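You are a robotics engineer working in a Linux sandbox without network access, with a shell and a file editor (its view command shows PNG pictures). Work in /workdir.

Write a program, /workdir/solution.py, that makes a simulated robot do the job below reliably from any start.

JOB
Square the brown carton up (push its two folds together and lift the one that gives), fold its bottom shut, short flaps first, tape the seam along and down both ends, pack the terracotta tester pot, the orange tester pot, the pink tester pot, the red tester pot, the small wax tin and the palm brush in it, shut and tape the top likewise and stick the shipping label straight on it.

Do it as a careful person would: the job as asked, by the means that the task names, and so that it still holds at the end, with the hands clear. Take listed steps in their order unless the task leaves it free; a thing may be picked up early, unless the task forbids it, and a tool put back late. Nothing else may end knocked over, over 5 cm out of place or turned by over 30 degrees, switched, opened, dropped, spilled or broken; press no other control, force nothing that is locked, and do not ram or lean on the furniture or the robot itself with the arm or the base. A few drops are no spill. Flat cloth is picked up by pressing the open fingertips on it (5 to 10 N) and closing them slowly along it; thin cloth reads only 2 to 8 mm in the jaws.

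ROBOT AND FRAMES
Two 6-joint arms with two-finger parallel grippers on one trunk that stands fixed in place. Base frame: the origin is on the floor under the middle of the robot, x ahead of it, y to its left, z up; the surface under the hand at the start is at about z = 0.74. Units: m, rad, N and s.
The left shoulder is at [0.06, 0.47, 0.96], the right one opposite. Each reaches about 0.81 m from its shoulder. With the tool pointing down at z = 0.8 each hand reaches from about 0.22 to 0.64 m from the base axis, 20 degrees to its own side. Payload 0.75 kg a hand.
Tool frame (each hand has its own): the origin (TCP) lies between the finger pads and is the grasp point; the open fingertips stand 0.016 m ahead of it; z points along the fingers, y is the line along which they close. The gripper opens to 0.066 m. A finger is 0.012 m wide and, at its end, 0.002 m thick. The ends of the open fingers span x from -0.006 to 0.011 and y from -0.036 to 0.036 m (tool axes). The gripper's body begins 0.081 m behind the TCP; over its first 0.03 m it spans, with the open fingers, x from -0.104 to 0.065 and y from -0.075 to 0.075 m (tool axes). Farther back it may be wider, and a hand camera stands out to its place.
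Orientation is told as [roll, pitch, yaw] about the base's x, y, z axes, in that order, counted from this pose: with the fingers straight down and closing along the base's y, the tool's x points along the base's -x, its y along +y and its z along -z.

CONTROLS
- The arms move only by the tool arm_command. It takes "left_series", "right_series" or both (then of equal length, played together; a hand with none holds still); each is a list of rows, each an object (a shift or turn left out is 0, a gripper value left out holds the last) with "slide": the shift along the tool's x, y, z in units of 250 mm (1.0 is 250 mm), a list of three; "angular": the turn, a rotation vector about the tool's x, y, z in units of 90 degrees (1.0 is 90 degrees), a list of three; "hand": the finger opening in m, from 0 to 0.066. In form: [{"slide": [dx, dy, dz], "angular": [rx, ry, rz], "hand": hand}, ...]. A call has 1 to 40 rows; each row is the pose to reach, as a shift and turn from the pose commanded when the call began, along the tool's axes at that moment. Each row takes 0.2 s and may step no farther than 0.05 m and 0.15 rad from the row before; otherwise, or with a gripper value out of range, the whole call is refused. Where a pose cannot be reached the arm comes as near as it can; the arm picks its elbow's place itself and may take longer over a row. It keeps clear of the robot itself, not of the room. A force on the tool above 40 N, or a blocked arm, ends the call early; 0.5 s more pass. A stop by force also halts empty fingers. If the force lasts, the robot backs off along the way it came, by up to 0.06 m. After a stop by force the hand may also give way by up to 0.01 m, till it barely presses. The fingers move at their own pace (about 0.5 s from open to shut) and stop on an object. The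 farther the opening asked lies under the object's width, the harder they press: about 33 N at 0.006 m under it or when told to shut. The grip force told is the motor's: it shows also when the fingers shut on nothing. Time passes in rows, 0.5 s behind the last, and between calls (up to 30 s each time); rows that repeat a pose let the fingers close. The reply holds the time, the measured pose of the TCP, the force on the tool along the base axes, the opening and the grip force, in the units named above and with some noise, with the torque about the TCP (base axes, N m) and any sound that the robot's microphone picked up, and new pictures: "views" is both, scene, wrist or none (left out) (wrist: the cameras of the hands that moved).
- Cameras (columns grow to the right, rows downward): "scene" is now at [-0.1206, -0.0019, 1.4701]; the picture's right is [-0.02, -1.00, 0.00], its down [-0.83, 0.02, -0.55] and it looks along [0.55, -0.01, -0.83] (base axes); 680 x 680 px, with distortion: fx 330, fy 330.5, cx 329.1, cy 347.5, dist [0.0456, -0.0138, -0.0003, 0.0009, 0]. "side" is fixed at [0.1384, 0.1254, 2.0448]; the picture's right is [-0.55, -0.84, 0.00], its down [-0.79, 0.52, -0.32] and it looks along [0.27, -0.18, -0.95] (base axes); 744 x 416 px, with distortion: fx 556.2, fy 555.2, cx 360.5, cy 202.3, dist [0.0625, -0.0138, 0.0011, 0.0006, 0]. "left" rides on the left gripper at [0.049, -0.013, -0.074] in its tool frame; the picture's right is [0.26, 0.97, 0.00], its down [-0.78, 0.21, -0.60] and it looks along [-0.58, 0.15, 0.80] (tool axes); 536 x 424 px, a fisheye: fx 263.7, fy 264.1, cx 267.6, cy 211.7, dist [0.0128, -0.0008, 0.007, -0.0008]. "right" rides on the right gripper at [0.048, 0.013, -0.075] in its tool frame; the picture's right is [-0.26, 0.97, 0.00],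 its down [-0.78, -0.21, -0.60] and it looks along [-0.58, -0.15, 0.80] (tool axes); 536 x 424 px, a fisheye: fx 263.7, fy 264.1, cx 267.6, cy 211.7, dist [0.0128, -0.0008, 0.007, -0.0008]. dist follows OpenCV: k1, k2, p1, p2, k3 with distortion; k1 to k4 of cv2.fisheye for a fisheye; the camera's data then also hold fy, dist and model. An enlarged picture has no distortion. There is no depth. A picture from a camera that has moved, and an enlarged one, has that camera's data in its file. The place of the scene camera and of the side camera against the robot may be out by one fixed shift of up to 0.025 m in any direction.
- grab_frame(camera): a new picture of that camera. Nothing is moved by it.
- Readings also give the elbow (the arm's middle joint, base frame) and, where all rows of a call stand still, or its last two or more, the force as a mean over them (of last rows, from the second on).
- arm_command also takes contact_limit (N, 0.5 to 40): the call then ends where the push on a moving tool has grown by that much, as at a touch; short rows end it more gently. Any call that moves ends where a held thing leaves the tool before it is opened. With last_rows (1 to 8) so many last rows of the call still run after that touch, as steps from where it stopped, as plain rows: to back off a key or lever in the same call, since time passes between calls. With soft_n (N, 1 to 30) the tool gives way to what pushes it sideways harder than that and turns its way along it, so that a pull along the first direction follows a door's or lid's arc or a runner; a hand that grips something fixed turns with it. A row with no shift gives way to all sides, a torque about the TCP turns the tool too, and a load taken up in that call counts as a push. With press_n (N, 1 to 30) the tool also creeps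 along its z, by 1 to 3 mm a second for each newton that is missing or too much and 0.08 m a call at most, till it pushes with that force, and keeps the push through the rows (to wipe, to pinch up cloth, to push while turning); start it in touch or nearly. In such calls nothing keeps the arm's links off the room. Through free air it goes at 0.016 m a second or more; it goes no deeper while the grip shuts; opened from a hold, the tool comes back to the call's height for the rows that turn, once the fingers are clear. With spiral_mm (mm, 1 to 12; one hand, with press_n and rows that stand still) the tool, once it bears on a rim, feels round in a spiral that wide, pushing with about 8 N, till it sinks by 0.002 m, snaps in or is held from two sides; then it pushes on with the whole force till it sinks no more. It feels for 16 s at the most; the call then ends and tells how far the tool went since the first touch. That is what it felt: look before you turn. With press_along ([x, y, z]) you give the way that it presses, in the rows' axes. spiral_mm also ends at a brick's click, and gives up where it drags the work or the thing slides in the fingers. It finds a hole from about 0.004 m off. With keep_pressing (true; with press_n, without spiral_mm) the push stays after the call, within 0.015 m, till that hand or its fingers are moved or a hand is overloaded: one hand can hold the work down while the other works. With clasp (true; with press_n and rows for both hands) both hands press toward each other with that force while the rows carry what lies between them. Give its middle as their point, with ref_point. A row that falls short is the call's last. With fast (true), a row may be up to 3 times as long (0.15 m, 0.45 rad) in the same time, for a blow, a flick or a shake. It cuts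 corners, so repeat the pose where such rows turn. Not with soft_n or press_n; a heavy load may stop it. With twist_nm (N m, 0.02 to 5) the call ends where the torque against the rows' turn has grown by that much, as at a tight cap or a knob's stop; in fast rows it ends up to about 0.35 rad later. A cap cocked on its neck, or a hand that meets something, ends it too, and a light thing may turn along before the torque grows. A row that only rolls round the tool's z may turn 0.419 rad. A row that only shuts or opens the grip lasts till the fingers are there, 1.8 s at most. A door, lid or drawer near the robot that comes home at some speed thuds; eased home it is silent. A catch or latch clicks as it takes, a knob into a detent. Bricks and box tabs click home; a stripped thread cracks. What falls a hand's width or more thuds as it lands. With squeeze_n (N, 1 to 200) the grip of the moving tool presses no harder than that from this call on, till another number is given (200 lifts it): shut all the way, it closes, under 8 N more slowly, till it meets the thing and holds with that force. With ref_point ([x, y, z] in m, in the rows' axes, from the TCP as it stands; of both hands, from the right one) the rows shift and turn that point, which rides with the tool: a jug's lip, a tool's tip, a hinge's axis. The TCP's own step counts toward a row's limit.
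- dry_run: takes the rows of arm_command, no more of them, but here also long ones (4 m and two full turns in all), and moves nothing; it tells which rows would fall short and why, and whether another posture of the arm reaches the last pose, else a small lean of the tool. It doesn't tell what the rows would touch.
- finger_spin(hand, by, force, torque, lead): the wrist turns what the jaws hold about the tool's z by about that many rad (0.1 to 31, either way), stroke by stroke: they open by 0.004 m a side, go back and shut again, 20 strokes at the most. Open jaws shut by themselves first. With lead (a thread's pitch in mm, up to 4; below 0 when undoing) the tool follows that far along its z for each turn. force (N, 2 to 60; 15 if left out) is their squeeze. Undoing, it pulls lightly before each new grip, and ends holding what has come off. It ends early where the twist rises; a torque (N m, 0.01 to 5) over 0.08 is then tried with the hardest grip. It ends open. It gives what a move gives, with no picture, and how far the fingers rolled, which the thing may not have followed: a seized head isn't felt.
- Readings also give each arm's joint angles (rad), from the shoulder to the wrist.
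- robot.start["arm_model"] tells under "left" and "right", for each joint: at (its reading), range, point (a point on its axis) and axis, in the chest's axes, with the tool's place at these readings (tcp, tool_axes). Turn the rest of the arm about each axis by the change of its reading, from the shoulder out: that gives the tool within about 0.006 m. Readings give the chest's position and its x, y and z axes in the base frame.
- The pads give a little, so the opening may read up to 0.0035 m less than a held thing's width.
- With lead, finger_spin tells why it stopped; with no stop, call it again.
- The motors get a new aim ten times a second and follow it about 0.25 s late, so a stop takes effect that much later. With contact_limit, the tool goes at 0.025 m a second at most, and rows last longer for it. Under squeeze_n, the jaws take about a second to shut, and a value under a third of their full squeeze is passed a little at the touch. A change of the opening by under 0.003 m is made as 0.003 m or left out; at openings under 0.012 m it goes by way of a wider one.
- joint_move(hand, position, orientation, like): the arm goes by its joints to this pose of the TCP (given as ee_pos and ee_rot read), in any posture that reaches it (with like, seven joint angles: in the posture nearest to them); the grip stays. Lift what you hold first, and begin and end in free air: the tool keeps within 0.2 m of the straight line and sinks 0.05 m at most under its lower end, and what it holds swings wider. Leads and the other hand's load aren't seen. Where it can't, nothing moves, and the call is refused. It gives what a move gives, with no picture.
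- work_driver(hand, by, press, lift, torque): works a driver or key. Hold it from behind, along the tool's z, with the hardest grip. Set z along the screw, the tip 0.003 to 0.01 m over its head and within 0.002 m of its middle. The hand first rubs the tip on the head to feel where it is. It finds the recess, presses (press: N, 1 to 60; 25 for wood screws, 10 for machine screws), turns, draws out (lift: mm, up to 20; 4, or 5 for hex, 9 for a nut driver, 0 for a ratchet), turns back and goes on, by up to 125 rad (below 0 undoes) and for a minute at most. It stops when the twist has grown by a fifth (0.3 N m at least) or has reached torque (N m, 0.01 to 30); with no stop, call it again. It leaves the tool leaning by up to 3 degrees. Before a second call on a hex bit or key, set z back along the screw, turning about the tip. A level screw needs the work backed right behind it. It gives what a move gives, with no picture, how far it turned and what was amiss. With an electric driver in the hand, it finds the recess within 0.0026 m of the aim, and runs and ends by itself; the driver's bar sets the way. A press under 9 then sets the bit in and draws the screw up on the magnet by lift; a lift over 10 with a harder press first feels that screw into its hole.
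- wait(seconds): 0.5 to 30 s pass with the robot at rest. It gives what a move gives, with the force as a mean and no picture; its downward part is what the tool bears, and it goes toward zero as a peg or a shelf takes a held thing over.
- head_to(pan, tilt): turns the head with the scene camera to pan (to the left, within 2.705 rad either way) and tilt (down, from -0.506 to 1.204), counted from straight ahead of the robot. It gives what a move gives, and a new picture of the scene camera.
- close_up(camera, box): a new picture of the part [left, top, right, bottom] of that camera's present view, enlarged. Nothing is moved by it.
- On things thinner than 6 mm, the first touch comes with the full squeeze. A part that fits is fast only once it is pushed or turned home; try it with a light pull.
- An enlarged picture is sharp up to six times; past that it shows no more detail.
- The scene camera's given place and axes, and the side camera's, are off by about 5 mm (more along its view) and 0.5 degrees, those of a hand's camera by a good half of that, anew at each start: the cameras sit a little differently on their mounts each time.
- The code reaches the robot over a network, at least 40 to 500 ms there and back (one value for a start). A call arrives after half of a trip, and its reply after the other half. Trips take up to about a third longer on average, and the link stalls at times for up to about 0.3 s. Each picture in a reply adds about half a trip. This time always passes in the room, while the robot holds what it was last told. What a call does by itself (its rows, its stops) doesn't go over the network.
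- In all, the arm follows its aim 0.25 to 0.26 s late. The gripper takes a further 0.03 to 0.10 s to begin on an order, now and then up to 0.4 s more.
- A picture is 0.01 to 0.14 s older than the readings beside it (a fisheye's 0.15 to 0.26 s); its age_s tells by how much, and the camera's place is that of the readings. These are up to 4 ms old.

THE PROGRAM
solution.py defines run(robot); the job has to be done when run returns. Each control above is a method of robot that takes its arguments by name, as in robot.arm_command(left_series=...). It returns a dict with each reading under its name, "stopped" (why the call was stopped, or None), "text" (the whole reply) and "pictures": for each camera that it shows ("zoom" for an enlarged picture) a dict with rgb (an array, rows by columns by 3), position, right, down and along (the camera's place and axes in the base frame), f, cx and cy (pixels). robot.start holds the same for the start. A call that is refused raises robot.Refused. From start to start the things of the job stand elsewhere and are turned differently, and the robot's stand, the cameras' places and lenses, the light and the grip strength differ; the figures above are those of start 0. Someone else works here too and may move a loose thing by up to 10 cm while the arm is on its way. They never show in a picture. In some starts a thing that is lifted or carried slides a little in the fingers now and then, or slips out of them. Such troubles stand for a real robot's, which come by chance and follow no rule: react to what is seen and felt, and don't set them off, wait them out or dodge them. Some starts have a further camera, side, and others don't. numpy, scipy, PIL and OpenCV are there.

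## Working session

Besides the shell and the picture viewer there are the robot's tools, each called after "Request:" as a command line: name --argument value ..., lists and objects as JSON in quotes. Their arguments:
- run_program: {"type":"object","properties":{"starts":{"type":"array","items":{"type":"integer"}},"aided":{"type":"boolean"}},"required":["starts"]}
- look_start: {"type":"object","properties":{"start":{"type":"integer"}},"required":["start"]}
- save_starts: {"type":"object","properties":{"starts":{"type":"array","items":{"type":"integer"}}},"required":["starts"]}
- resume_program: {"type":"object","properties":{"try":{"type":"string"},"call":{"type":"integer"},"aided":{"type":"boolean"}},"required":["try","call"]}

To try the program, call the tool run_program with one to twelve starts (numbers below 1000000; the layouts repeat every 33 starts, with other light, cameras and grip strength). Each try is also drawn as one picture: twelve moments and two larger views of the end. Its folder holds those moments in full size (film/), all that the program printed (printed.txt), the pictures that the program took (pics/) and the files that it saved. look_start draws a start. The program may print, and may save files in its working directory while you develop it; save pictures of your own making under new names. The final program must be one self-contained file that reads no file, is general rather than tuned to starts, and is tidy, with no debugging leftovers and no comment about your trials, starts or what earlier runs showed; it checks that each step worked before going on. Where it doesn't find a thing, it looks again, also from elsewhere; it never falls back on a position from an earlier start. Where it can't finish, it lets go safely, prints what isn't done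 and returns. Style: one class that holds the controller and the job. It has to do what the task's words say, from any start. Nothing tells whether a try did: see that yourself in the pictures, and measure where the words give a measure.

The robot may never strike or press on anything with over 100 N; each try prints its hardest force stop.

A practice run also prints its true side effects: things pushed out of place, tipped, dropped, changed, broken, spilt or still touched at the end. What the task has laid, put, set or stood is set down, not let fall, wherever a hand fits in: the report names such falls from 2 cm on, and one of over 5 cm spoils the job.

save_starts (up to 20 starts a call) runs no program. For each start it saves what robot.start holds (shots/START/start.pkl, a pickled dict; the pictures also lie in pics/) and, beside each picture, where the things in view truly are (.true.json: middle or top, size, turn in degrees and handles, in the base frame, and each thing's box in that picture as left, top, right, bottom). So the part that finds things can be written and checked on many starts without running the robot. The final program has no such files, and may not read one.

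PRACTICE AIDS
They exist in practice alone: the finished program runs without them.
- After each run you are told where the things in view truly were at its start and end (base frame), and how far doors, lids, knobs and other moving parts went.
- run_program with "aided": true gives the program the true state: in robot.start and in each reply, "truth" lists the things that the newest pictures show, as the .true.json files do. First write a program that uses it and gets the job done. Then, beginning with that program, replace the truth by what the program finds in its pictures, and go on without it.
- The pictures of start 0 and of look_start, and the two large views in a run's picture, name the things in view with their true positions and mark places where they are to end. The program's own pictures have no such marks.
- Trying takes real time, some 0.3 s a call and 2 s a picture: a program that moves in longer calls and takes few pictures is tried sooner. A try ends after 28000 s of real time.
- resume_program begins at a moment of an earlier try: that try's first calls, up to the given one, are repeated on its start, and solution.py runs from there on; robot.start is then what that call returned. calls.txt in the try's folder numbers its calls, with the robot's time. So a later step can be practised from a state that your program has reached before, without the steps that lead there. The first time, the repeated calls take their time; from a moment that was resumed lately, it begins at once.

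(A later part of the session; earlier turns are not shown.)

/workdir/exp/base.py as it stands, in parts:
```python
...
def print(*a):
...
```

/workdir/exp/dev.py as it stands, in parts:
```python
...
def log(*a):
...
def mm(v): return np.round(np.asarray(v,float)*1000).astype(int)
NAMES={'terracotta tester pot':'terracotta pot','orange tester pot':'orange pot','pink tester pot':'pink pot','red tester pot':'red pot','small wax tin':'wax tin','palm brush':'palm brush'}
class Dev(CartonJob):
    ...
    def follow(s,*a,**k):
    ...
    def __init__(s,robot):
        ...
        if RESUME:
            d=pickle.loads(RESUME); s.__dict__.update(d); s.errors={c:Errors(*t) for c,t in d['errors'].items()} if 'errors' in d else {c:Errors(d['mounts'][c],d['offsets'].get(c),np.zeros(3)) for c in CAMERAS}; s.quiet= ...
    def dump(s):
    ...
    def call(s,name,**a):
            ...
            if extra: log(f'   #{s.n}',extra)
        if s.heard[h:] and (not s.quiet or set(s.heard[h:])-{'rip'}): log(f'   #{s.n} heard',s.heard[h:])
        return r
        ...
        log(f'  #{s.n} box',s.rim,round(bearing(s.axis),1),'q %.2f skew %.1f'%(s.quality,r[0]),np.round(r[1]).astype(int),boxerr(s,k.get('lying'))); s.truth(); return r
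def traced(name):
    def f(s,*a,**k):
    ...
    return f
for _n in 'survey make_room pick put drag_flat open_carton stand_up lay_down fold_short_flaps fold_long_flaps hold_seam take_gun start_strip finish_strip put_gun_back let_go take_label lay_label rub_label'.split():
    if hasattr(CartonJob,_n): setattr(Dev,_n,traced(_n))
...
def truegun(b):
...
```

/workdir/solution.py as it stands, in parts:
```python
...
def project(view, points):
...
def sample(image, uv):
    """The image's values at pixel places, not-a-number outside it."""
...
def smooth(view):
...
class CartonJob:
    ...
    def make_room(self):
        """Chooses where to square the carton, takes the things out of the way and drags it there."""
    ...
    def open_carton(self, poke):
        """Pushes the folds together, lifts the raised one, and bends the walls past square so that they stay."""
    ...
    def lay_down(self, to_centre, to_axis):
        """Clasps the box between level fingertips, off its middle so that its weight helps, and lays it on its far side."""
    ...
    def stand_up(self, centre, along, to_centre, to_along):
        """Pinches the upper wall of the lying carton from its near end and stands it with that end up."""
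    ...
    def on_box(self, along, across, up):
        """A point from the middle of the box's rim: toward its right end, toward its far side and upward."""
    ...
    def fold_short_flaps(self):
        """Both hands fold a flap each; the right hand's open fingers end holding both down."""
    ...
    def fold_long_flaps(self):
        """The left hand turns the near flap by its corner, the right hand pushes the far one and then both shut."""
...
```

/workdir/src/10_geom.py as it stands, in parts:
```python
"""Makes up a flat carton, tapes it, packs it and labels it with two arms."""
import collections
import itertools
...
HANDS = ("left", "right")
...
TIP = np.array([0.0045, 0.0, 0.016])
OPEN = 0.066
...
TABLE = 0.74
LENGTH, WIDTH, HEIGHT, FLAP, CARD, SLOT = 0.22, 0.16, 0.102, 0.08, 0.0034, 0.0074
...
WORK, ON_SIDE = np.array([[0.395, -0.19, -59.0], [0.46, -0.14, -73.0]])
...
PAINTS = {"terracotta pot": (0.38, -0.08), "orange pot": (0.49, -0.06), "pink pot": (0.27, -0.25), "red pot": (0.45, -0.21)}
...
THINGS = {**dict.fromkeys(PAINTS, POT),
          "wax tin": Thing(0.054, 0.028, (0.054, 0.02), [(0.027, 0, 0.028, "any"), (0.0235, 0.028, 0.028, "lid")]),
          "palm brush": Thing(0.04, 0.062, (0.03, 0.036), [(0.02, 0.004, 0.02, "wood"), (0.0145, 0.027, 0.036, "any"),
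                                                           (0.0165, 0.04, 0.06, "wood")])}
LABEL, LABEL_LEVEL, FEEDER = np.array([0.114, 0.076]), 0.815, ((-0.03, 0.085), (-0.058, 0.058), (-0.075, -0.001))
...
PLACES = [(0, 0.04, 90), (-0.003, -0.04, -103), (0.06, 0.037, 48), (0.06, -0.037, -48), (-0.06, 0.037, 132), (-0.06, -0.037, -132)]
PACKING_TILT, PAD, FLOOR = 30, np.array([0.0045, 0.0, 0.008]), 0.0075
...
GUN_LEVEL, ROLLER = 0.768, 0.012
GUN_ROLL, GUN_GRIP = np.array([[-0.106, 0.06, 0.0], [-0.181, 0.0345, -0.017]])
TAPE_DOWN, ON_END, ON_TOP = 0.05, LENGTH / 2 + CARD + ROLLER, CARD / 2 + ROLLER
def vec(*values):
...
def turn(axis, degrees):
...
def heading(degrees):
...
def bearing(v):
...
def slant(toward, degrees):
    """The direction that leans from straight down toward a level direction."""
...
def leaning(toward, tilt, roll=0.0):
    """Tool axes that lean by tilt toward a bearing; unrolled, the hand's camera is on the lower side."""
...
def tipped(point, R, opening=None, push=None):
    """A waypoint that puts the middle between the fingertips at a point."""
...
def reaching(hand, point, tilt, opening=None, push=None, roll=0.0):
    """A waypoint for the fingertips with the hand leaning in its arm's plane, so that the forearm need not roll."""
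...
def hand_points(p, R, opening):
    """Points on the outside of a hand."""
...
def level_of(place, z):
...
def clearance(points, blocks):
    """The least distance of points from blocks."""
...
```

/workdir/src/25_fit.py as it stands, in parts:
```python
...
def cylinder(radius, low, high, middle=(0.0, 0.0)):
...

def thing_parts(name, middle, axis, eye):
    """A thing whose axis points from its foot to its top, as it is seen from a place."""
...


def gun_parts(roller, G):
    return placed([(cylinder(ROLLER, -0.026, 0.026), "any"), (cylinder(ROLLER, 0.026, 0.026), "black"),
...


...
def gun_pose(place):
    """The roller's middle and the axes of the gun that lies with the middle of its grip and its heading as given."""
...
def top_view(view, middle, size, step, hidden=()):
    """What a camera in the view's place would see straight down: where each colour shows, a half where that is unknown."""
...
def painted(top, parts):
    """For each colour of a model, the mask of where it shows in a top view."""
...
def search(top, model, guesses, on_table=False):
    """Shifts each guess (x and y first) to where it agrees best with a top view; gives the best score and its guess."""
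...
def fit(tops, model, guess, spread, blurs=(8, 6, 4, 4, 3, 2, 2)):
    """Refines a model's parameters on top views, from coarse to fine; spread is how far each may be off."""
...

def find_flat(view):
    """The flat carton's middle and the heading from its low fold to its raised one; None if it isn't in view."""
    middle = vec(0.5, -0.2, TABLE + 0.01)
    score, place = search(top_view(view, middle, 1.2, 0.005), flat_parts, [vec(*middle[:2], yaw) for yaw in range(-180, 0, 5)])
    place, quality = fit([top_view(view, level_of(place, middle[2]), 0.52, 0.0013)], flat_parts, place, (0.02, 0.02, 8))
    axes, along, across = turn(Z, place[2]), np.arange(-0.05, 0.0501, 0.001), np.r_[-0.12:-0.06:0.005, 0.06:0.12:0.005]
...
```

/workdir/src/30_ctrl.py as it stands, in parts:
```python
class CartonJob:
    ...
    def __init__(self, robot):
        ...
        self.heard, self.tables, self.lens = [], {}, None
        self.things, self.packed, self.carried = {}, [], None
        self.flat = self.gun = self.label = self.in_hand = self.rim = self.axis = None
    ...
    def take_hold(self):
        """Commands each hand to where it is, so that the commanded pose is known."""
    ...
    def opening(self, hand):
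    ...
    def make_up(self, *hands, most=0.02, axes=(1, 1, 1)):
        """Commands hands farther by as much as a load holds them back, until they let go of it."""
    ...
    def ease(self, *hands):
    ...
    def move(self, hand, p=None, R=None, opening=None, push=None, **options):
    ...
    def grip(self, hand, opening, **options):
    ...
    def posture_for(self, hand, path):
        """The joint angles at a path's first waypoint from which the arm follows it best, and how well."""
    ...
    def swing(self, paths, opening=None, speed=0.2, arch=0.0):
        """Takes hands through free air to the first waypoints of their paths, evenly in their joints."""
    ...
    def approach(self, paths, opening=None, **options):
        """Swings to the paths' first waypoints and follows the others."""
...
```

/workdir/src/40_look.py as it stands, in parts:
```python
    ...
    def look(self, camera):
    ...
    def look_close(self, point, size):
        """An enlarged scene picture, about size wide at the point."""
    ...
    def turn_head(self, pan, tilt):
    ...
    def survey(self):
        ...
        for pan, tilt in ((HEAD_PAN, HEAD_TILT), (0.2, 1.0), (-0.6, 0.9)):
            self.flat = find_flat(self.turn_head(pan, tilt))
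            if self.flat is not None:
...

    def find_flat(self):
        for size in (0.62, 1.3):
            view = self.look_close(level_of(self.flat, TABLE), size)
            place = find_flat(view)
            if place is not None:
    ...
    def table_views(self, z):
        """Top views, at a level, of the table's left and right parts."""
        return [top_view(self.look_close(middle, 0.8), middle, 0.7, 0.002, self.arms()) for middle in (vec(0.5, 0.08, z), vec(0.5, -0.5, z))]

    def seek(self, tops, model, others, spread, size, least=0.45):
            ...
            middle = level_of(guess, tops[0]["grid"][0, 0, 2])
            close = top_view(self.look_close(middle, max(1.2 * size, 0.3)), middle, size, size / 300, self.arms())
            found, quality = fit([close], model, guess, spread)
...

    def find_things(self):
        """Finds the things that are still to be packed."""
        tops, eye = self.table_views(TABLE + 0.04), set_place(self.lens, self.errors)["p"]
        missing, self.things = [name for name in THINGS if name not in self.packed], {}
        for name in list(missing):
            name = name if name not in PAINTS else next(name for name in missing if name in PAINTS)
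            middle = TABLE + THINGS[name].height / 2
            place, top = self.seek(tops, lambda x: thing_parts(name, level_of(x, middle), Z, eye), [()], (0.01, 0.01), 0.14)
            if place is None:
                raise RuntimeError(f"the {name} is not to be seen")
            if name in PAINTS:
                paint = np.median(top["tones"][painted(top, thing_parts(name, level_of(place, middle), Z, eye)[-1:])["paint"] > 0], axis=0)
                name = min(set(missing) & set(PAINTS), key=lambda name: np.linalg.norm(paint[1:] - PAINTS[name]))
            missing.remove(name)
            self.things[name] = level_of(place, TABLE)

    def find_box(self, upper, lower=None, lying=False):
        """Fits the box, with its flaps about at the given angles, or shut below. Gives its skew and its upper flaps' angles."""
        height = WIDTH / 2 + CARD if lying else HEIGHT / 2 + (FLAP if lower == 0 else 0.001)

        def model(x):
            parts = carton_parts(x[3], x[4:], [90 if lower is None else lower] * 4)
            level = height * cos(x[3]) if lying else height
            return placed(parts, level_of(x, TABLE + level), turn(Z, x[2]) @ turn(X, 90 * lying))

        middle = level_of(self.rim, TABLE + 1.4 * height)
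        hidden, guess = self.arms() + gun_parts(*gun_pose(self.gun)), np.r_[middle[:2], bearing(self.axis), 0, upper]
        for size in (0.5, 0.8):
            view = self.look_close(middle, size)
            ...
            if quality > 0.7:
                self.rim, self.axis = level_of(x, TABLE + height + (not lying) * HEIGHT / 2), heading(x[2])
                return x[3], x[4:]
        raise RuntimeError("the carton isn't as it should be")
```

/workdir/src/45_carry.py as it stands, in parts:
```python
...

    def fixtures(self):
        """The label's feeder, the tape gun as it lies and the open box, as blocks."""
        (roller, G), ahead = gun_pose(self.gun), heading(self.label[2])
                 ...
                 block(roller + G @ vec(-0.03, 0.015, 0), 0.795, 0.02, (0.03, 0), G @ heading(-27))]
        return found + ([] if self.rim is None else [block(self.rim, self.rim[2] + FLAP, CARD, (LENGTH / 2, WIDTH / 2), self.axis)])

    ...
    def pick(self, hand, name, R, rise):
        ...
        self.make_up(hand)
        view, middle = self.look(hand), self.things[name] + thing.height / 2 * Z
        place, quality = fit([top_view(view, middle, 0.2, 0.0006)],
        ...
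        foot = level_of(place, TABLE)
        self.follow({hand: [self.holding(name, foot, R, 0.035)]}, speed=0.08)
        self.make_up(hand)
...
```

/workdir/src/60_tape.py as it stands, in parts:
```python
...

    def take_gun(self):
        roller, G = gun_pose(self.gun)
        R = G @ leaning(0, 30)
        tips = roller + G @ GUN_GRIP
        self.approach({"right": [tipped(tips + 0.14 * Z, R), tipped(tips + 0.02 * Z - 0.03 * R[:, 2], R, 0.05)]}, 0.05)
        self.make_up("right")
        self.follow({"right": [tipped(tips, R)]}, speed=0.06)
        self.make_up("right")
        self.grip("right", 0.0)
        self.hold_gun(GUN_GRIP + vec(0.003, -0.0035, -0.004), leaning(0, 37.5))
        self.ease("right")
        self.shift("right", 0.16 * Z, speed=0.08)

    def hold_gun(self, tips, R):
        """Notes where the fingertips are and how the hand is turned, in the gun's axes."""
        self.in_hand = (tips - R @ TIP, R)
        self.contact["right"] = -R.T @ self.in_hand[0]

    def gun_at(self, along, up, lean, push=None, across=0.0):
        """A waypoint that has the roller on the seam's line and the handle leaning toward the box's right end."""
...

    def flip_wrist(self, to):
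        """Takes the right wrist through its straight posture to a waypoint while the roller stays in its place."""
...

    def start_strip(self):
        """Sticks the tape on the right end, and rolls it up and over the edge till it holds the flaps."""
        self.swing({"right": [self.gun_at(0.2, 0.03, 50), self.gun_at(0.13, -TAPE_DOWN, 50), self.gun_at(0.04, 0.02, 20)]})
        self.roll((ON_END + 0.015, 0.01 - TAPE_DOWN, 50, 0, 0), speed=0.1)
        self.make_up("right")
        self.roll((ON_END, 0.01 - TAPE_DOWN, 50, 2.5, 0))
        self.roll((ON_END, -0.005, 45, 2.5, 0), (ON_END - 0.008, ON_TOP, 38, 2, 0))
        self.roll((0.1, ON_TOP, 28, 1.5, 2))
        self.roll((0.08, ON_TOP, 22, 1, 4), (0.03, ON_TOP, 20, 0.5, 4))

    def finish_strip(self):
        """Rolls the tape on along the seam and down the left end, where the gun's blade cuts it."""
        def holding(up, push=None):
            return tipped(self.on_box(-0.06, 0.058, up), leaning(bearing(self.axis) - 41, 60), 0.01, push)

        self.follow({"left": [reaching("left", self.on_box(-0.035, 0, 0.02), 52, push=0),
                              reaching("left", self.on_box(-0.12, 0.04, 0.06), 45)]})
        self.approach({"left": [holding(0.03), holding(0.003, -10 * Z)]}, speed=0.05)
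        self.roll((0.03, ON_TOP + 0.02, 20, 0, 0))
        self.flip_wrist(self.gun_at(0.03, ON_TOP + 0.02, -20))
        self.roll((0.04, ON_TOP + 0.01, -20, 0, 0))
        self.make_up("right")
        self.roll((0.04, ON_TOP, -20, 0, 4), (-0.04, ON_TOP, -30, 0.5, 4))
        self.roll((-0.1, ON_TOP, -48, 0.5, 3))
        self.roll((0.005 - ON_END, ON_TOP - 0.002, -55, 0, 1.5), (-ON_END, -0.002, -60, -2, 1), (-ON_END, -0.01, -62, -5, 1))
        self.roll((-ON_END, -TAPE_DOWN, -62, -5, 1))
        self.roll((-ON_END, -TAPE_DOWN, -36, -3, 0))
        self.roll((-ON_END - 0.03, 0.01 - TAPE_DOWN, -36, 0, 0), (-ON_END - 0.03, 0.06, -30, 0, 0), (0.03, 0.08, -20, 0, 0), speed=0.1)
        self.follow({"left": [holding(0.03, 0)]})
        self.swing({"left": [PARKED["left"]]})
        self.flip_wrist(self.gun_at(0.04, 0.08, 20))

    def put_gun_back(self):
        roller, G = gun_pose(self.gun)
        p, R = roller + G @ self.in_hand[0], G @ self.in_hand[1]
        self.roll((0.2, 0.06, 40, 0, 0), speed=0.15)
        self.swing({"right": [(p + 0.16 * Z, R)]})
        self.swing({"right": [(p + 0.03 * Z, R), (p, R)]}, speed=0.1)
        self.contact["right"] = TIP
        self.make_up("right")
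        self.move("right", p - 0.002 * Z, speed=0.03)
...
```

View /workdir/tmp/m.png

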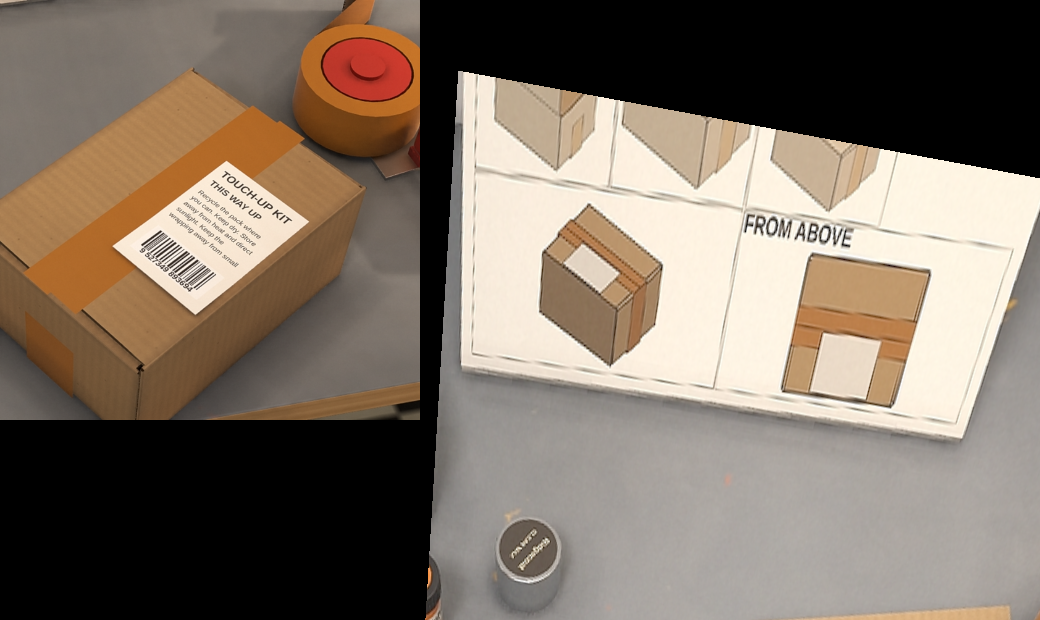

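```bash
cd /workdir
python3 - <<'P'
s=open('src/60_tape.py').read()
a=s.index('    def take_gun(self):'); b=s.index('    def hold_gun(')
s=s[:a]+'''    def take_gun(self):
        """Takes the gun by its handle, once the hand's camera has seen it there."""
        def holding(up, back=0.0):
            roller, G = gun_pose(self.gun)
            return tipped(roller + G @ (GUN_GRIP + up * Z - back * slant(X, 30)), G @ leaning(0, 30))

        self.find_gun()
        self.approach({"right": [holding(0.14), holding(0.05, 0.03)]}, 0.05)
        self.make_up("right")
        self.gun = self.confirm("right", "tape gun", lambda x: gun_parts(*gun_pose(x)), self.gun, GUN_LEVEL, 0.4)
        self.follow({"right": [holding(0.02, 0.03), holding(0)]}, speed=0.06)
        self.make_up("right")
        self.grip("right", 0.0)
        if not 0.015 < self.opening("right") < 0.027:
            raise RuntimeError("the fingers missed the tape gun")
        self.hold_gun(GUN_GRIP + vec(0.003, -0.0035, -0.004), leaning(0, 37.5))
        self.swing({"right": [holding(0.16)]}, speed=0.08)

'''+s[b:]
a=s.index('    def flip_wrist(')
s=s[:a]+'''    def sight_gun(self):
        """Measures with the scene camera how the gun hangs in the hand."""
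        def pose(x):
            return roller + x[0] * self.axis + x[1] * Z, turn(G[:, 2], x[2]) @ G

        p, R = self.pose("right")
        G = R @ self.in_hand[1].T
        roller = p - G @ self.in_hand[0]
        middle = roller + G @ GUN_ROLL
        top = top_view(self.look_close(middle, 0.4), middle, 0.36, 0.0009, self.arms())
        x, quality = fit([top], lambda x: gun_parts(*pose(x)), np.zeros(3), (0.015, 0.015, 4), (12, 8, 6, 4, 3, 2, 2))
        if quality < 0.4:
            raise RuntimeError("the tape gun isn't in the hand as it should be")
        roller, G = pose(x)
        self.hold_gun(G.T @ (p + R @ TIP - roller), G.T @ R)
        return x, quality

'''+s[a:]
a=s.index('    def start_strip(')
s=s[:a]+'''    def start_strip(self):
        """Sticks the tape on the right end, and rolls it up and over the edge till it holds the flaps."""
        self.swing({"right": [self.gun_at(0.2, 0.03, 50), self.gun_at(0.13, -TAPE_DOWN, 50), self.gun_at(0.12, 0.03, 35)]})
        self.roll((ON_END + 0.025, 0, 50, 0, 0), speed=0.1)
        self.sight_gun()
        self.roll((ON_END + 0.012, -TAPE_DOWN, 50, 0, 0), speed=0.08)
        self.make_up("right")
        self.heard.clear()
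        self.roll((ON_END, -TAPE_DOWN, 50, 3, 0))
        self.roll((ON_END, -0.003, 45, 3, 0))
        self.roll((ON_END, 0.008, 42, 0, 0), (ON_END - 0.004, ON_TOP + 0.014, 35, 0, 0))
        self.flip_wrist(self.gun_at(ON_END - 0.008, ON_TOP + 0.014, -20))
        self.sight_gun()
        self.roll((LENGTH / 2, ON_TOP + 0.012, -20, 0, 0))
        self.make_up("right")
        self.roll((LENGTH / 2 - 0.003, ON_TOP, -20, 0, 4))
        self.roll((0.03, ON_TOP, -20, 0.5, 4))
        if "rip" not in self.heard or "snap" in self.heard:
            raise RuntimeError("the tape didn't take on the box")

    def finish_strip(self):
        """Rolls the tape on along the seam and down the left end, where the gun's blade cuts it."""
        def holding(up, push=None):
            return tipped(self.on_box(-0.06, 0.066, up), leaning(bearing(self.axis) - 41, 60), 0.01, push)

        self.follow({"left": [reaching("left", self.on_box(-0.035, 0, 0.02), 52, push=0),
                              reaching("left", self.on_box(-0.12, 0.04, 0.06), 45)]})
        self.approach({"left": [holding(0.03), holding(0.003, -15 * Z)]}, speed=0.05)
        self.roll((-0.04, ON_TOP, -30, 0.5, 4), (-0.105, ON_TOP, -48, 0.5, 3.5))
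        self.roll((-ON_END - 0.008, ON_TOP, -55, 0, 0), (-ON_END - 0.008, -0.008, -62, 0, 0))
        self.make_up("right")
        self.roll((-ON_END, -0.008, -62, -5, 0))
        self.roll((-ON_END, -TAPE_DOWN, -62, -5, 1))
        self.roll((-ON_END, -TAPE_DOWN, -36, -3, 0))
        self.roll((-ON_END - 0.03, 0.01 - TAPE_DOWN, -36, 0, 0), (-ON_END - 0.03, 0.06, -30, 0, 0), (0.03, 0.08, -20, 0, 0), speed=0.1)
        self.follow({"left": [holding(0.03, 0)]})
        self.park("left")

    def raise_gun(self):
        """Takes the gun from wherever it is at the box to above its right end."""
        p, R = self.aim["right"]
        roller = p + R @ self.contact["right"]
        self.ease("right")
        self.move("right", p + max(self.rim[2] + 0.06 - roller[2], 0) * Z, push=0, speed=0.08)
        if R @ self.in_hand[1].T[:, 0] @ self.axis > 0:
            self.roll((0.06, 0.08, -20, 0, 0), speed=0.1)
            self.flip_wrist(self.gun_at(0.08, 0.08, 25))
        self.roll((0.2, 0.06, 40, 0, 0), speed=0.15)

    def put_gun_back(self):
        roller, G = gun_pose(self.gun)
        p, R = roller + G @ self.in_hand[0], G @ self.in_hand[1]
        self.swing({"right": [(p + 0.16 * Z, R)]})
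        self.swing({"right": [(p + 0.03 * Z, R), (p, R)]}, speed=0.1)
        self.contact["right"] = TIP
        self.make_up("right")
        self.move("right", p - 0.002 * Z, speed=0.03)
        self.grip("right", 0.05)
        self.in_hand = None
        self.ease("right")
        self.move("right", p + 0.015 * Z - 0.03 * R[:, 2])
        self.swing({"right": [(p + 0.16 * Z, R)]})

    def taped(self, view, along, up):
        """The share of places on the seam's line where the colour is warmer than that of the card beside them."""
        points = [[self.on_box(a, across, u) for across in (-0.045, -0.008, 0.008, 0.045)] for a, u in np.broadcast(along, up)]
        tone = sample(smooth(view), project(view, points)) / view["table"]
        warm = (tone[..., 0] - tone[..., 2]) / tone.sum(axis=-1)
        return np.mean(warm[:, 1:3].min(axis=1) > warm[:, ::3].min(axis=1) + 0.06)

    def check_strip(self):
        """Looks at the tape on the seam and on both ends."""
        end, down = LENGTH / 2 + CARD, np.linspace(-0.008, -0.03, 8)
        self.swing({"right": [(self.on_box(0.2, 0, 0.03), leaning(bearing(self.axis) + 180, 20, 180))]})
        right = self.taped(self.look("right"), end, down)
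        self.park()
        view = self.look_close(self.rim, 0.36)
        shares = [right, self.taped(view, np.linspace(-0.1, 0.1, 30), 0.003), self.taped(view, -end, down)]
        return shares
'''
open('src/60_tape.py','w').write(s)

s=open('src/45_carry.py').read()
a=s.index('        view, middle = self.look(hand), self.things[name]'); b=s.index('        self.follow({hand: [self.holding(name, foot, R, 0.035)]}')
s=s[:a]+'''        foot = level_of(self.confirm(hand, name, lambda x: thing_parts(name, x), self.things[name][:2], TABLE + thing.height / 2, 0.2), TABLE)
'''+s[b:]
open('src/45_carry.py','w').write(s)

s=open('src/25_fit.py').read()
a=s.index('def thing_parts('); b=s.index('def gun_parts(')
s=s[:a]+'''def thing_parts(name, place, floor=TABLE):
    return [(level_of(place, floor) + cylinder(*shape), colour) for *shape, colour in THINGS[name].rings]


'''+s[b:]
open('src/25_fit.py','w').write(s)

s=open('src/40_look.py').read()
a=s.index('    def find_things('); b=s.index('    def find_box(')
s=s[:a]+'''    def find_things(self):
        """Finds the things that are still to be packed; one that the box hides is taken to be where it was last seen."""
        tops = self.table_views(TABLE + 0.04)
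        missing = [name for name in THINGS if name not in self.packed]
        for name in list(missing):
            name = name if name not in PAINTS else next(name for name in missing if name in PAINTS)
            place, top = self.seek(tops, lambda x: thing_parts(name, x), [()], (0.01, 0.01), 0.14)
            if place is None:
                continue
            if name in PAINTS:
                paint = np.median(top["tones"][painted(top, thing_parts(name, place)[-1:])["paint"] > 0], axis=0)
                name = min(set(missing) & set(PAINTS), key=lambda name: np.linalg.norm(paint[1:] - PAINTS[name]))
            missing.remove(name)
            self.things[name] = level_of(place, TABLE)
        for name in missing:
            if name not in self.things:
                raise RuntimeError(f"the {name} is not to be seen")

    def confirm(self, hand, name, model, guess, level, size):
        """Fits a model anew to the picture of a hand that is over it."""
        top = top_view(self.look(hand), level_of(guess, level), size, size / 330)
        place, quality = fit([top], model, guess, (0.01, 0.01, 4)[:len(guess)], (12, 8, 6, 4, 3, 2))
        self.quality = quality
        if quality < 0.35 or np.linalg.norm((place - guess)[:2]) > 0.015:
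            raise RuntimeError(f"the {name} is not where it was")
        return place

'''+s[b:]
s=s.replace('''        return [top_view(self.look_close(middle, 0.8), middle, 0.7, 0.002, self.arms()) for middle in (vec(0.5, 0.08, z), vec(0.5, -0.5, z))]''',
'''        return [top_view(self.look_close(middle, 0.8), middle, 0.7, 0.002, self.hiding()) for middle in (vec(0.5, 0.08, z), vec(0.5, -0.5, z))]''')
s=s.replace("middle, size, size / 300, self.arms())","middle, size, size / 300, self.hiding())")
s=s.replace('''    def find_flat(self):
        for size in (0.62, 1.3):
            view = self.look_close(level_of(self.flat, TABLE), size)
            place = find_flat(view)''','''    def hiding(self):
        """What hides parts of the table."""
        return self.arms() + self.box

    def find_flat(self):
        for size in (0.62, 1.3):
            view = self.look_close(level_of(self.flat, TABLE), size)
            place = find_flat(view, self.arms())''')
s=s.replace('''heading(x[2])
                return x[3], x[4:]''','''heading(x[2])
                self.box = model(x)
                return x[3], x[4:]''')
s=s.replace("self.flat = find_flat(self.turn_head(pan, tilt))","self.flat = find_flat(self.turn_head(pan, tilt), self.arms())")
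open('src/40_look.py','w').write(s)
s=open('src/25_fit.py').read()
s=s.replace("def find_flat(view):","def find_flat(view, hidden):").replace("top_view(view, middle, 1.2, 0.005)","top_view(view, middle, 1.2, 0.005, hidden)").replace("0.52, 0.0013)]","0.52, 0.0013, hidden)]")
open('src/25_fit.py','w').write(s)
s=open('src/30_ctrl.py').read()
s=s.replace("self.things, self.packed, self.carried = {}, [], None","self.things, self.packed, self.box, self.carried = {}, [], [], None")
open('src/30_ctrl.py','w').write(s)
P
cat > src/65_pack.py <<'P'

    # ------------------------------------------------------------------ packing

    def pack(self, name):
        """Sets a thing down in its place in the box; one that the right hand can't take is brought nearer first."""
        rise = HEIGHT + FLAP + 0.02
        if self.grasp("right", name, self.things[name], PACKING_TILT, rise) is None:
            self.park("right")
            spots = sorted(self.free_spots(name, []), key=lambda spot: np.linalg.norm(spot - self.on_box(-0.22, 0.05, 0)))
            self.shift_thing(name, (spot for spot in spots if self.grasp("right", name, spot, PACKING_TILT, rise) is not None))
        self.pick("right", name, self.grasp("right", name, self.things[name], PACKING_TILT, rise), rise)
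        along, across, toward = PLACES[list(THINGS).index(name)]
        floor = TABLE + max(FLOOR, 0.038 - THINGS[name].grip[1])
        self.put("right", name, level_of(self.on_box(along, across, 0), floor), leaning(bearing(self.axis) + toward, PACKING_TILT), rise)
        self.packed.append(name)
        del self.things[name]

    # ------------------------------------------------------------------ labelling

    def label_paths(self, aside, roll):
        """The left hand's waypoints for peeling the label off and for laying it, when it is pinched at an angle."""
        def peeling(along, up):
            point = level_of(self.label, LABEL_LEVEL + up) + (along - LABEL[0] / 2) * heading(self.label[2])
            return tipped(point, leaning(self.label[2] + aside, 78, roll))

        def laying(along, up, tilt, back=0.0):
            toward = bearing(self.axis) + aside
            return tipped(self.on_box(along, LABEL_ACROSS, up) - back * heading(toward), leaning(toward, tilt, roll))

        pinch = peeling(0.016, 0)
        near = [(pinch[0] - back * heading(self.label[2] + aside) + up * Z, pinch[1]) for back, up in ((0.06, 0.1), (0.04, 0.002))]
        return (near + [pinch] + [peeling(*step) for step in ((0.016, 0.015), (0.022, 0.04), (0.022, 0.07), (-0.02, 0.11))],
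                [laying(-0.035, 0.09, 78), laying(-0.033, 0.045, 78), laying(-0.04, 0.025, 76), laying(-0.042, 0.008, 72),
                 laying(-0.042, 0.012, 72), laying(-0.042, 0.014, 72, 0.032), laying(-0.042, 0.05, 72, 0.09)])

    def stick_label(self):
        """The left hand peels the label off by its free end and lays it; the right hand presses it on."""
        def rating(choice):
            peel, lay = self.label_paths(*choice)
            room = min(clearance(hand_points(*waypoint[:2], 0.024), self.fixtures(0)[1:]) for waypoint in peel)
            return min(self.posture_for("left", peel)[0], self.posture_for("left", lay)[0], 10 * room, 0.15) - abs(choice[0]) / 2000

        def right(along, across, up, push=None):
            return tipped(self.on_box(along, LABEL_ACROSS + across, up), leaning(bearing(self.axis) + 180, 8, 180), 0.02, push)

        self.find_label()
        peel, lay = self.label_paths(*max(itertools.product(range(-60, 31, 10), (90, -90)), key=rating))
        self.swing({"left": peel}, 0.024)
        self.follow({"left": peel[1:2]})
        self.make_up("left")
        self.follow({"left": peel[2:3]}, speed=0.04)
        self.make_up("left")
        self.grip("left", 0.0)
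        self.follow({"left": peel[3:]}, speed=0.04)
        self.swing({"left": lay})
        self.make_up("left")
        self.follow({"left": lay[1:4]}, speed=0.04)
        self.approach({"right": [right(0.02, 0, 0.06), right(0.02, 0, 0.012)]}, 0.02)
        self.follow({"right": [right(0.02, 0, 0.003, -6 * Z)]}, speed=0.03)
        self.move("left", *lay[4][:2], 0.01, rest=2)
        self.follow({"left": lay[5:]}, speed=0.04)
        self.park("left")
        for along in (0.042, 0, -0.042):
            self.follow({"right": [(self.aim["right"][0] + 0.012 * Z, None, None, 0)]
                         + [right(along, across, *step) for across in (-0.018, 0.018) for step in ((0.015, 0), (0.003, -6 * Z), (0.003,), (0.015, 0))]},
                        speed=0.04)
        self.park("right")
P
sed -i 's/^LABEL, LABEL_LEVEL, FEEDER = \(.*\)$/LABEL, LABEL_LEVEL, LABEL_ACROSS = np.array([0.114, 0.076]), 0.815, -0.037\nFEEDER = ((-0.03, 0.085), (-0.058, 0.058), (-0.075, -0.001))/' src/10_geom.py
python3 - <<'P'
s=open('/workdir/src/45_carry.py').read()
s=s.replace('''    def fixtures(self):
        """The label's feeder, the tape gun as it lies and the open box, as blocks."""''','''    def fixtures(self, flaps=FLAP):
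        """The label's feeder, the tape gun as it lies and the box with its flaps up, as blocks."""''').replace("self.rim[2] + FLAP, CARD","self.rim[2] + flaps, CARD")
open('/workdir/src/45_carry.py','w').write(s)
P
cat > src/70_job.py <<'P'

    # ------------------------------------------------------------------ the job

    def let_go(self, hand):
        """Sets down what a hand holds and takes it clear."""
        if hand == "right" and self.in_hand and self.opening(hand) > 0.01:
            self.raise_gun()
            self.put_gun_back()
        if self.carried and self.carried[0] == hand and self.opening(hand) > 0.02:
            self.put(*self.carried, HEIGHT + FLAP + 0.02)
        self.carried, self.contact[hand] = None, TIP
        self.in_hand = None if hand == "right" else self.in_hand
        self.ease(hand)
        p, R = self.aim[hand]
        clear = p - 0.06 * max(0.7 + R[2, 2], 0) * R[:, 2]
        for goal in (clear + 0.01 * Z, level_of(clear, max(p[2], 0.96))):
            with contextlib.suppress(RuntimeError):
                self.move(hand, goal, opening=min(self.opening(hand) + 0.008, OPEN), push=0, speed=0.08, squeeze_n=200)
        self.park(hand)

    def attempt(self, step, *arguments, hands=HANDS, tries=3):
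        """Runs a step; after a trouble the hands let go and it begins anew."""
        for left in range(tries)[::-1]:
            try:
                return step(*arguments)
            except RuntimeError as trouble:
                if not left:
                    raise
                print(f"{trouble}; trying again")
                for hand in hands:
                    self.let_go(hand)

    def look_round(self):
        self.survey()
        self.find_gun()
        self.find_label()

    def square_up(self, pokes):
        self.rim, self.box = None, []
        self.make_room()
        self.open_carton(next(pokes))
        if abs(self.find_box([0] * 4, 0, lying=True)[0]) > 15:
            raise RuntimeError("the carton didn't stay square")

    def set_upright(self, lower):
        """Stands the lying carton in the work place, on its lower flaps or on its shut bottom."""
        self.stand_up(self.rim, self.axis, level_of(WORK, TABLE + HEIGHT / 2 + (FLAP if lower == 0 else 0.002)), heading(WORK[2]))
        self.park()
        self.rim, self.axis = level_of(WORK, TABLE), heading(WORK[2])
        self.find_box([0] * 4, lower)

    def shut(self, lower):
        self.fold_short_flaps()
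        self.fold_long_flaps()
        self.hold_seam()
        self.park("right")
        self.find_box([90] * 4, lower)

    def tape(self):
        self.attempt(self.take_gun, hands=["right"])
        self.start_strip()
        self.finish_strip()
        self.raise_gun()
        self.put_gun_back()
        return self.check_strip()

    def turn_over(self):
        self.lay_down(level_of(ON_SIDE, TABLE + WIDTH / 2 + CARD), heading(ON_SIDE[2]))
        self.park()
        self.rim, self.axis = level_of(ON_SIDE, TABLE), heading(ON_SIDE[2])
        self.find_box([0] * 4, lying=True)
        self.set_upright(None)

    def pack_next(self):
        self.find_things()
        for name in THINGS:
            if name not in self.packed:
                self.pack(name)
        self.park()
P
sed -i 's/^import collections$/import collections\nimport contextlib/' src/10_geom.py
python3 - <<'P'
s=open('/workdir/exp/dev.py').read()
s=s.replace("def traced(name):",'''    def confirm(s,h,name,model,guess,*a):
        try: p=super().confirm(h,name,model,guess,*a)
        except RuntimeError: log('  confirm q %.2f'%s.quality); raise
        t=truegun(s) if name=='tape gun' else next((vec(*s.T[k]['centre']) for k in NAMES if NAMES[k]==name and k in s.T),None)
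        log(f'  #{s.n} confirm',mm((p-guess)[:2]),'q %.2f'%s.quality,'' if t is None else 'err %s'%mm(p[:2]-t[:2])); return p
    def sight_gun(s):
        x,q=super().sight_gun(); log(f'  #{s.n} sight',mm(x[:2]),'%.1f q %.2f'%(x[2],q)); roller(s)
def traced(name):''').replace("take_label lay_label rub_label","stick_label check_strip")
s=s.replace("s.__dict__.update(d);","s.__dict__.update(d); s.box=d.get('box',[]);")
s=s.replace("if s.heard[h:] and","if s.heard[h:] and")
open('/workdir/exp/dev.py','w').write(s)
P
cat > exp/e59.py <<'P'
def script(b):
    b.take_hold(); b.attempt(b.look_round)
    b.attempt(b.square_up,itertools.cycle((.009,.0075,.0105)))
    b.set_upright(0); b.shut(0); b.attempt(b.take_gun,hands=['right'])
P
./b.sh e59; python3 -m pyflakes solution.py 2>/dev/null | head; python3 -c "exec(open('solution.py').read())"
```

```text
(no output)
```

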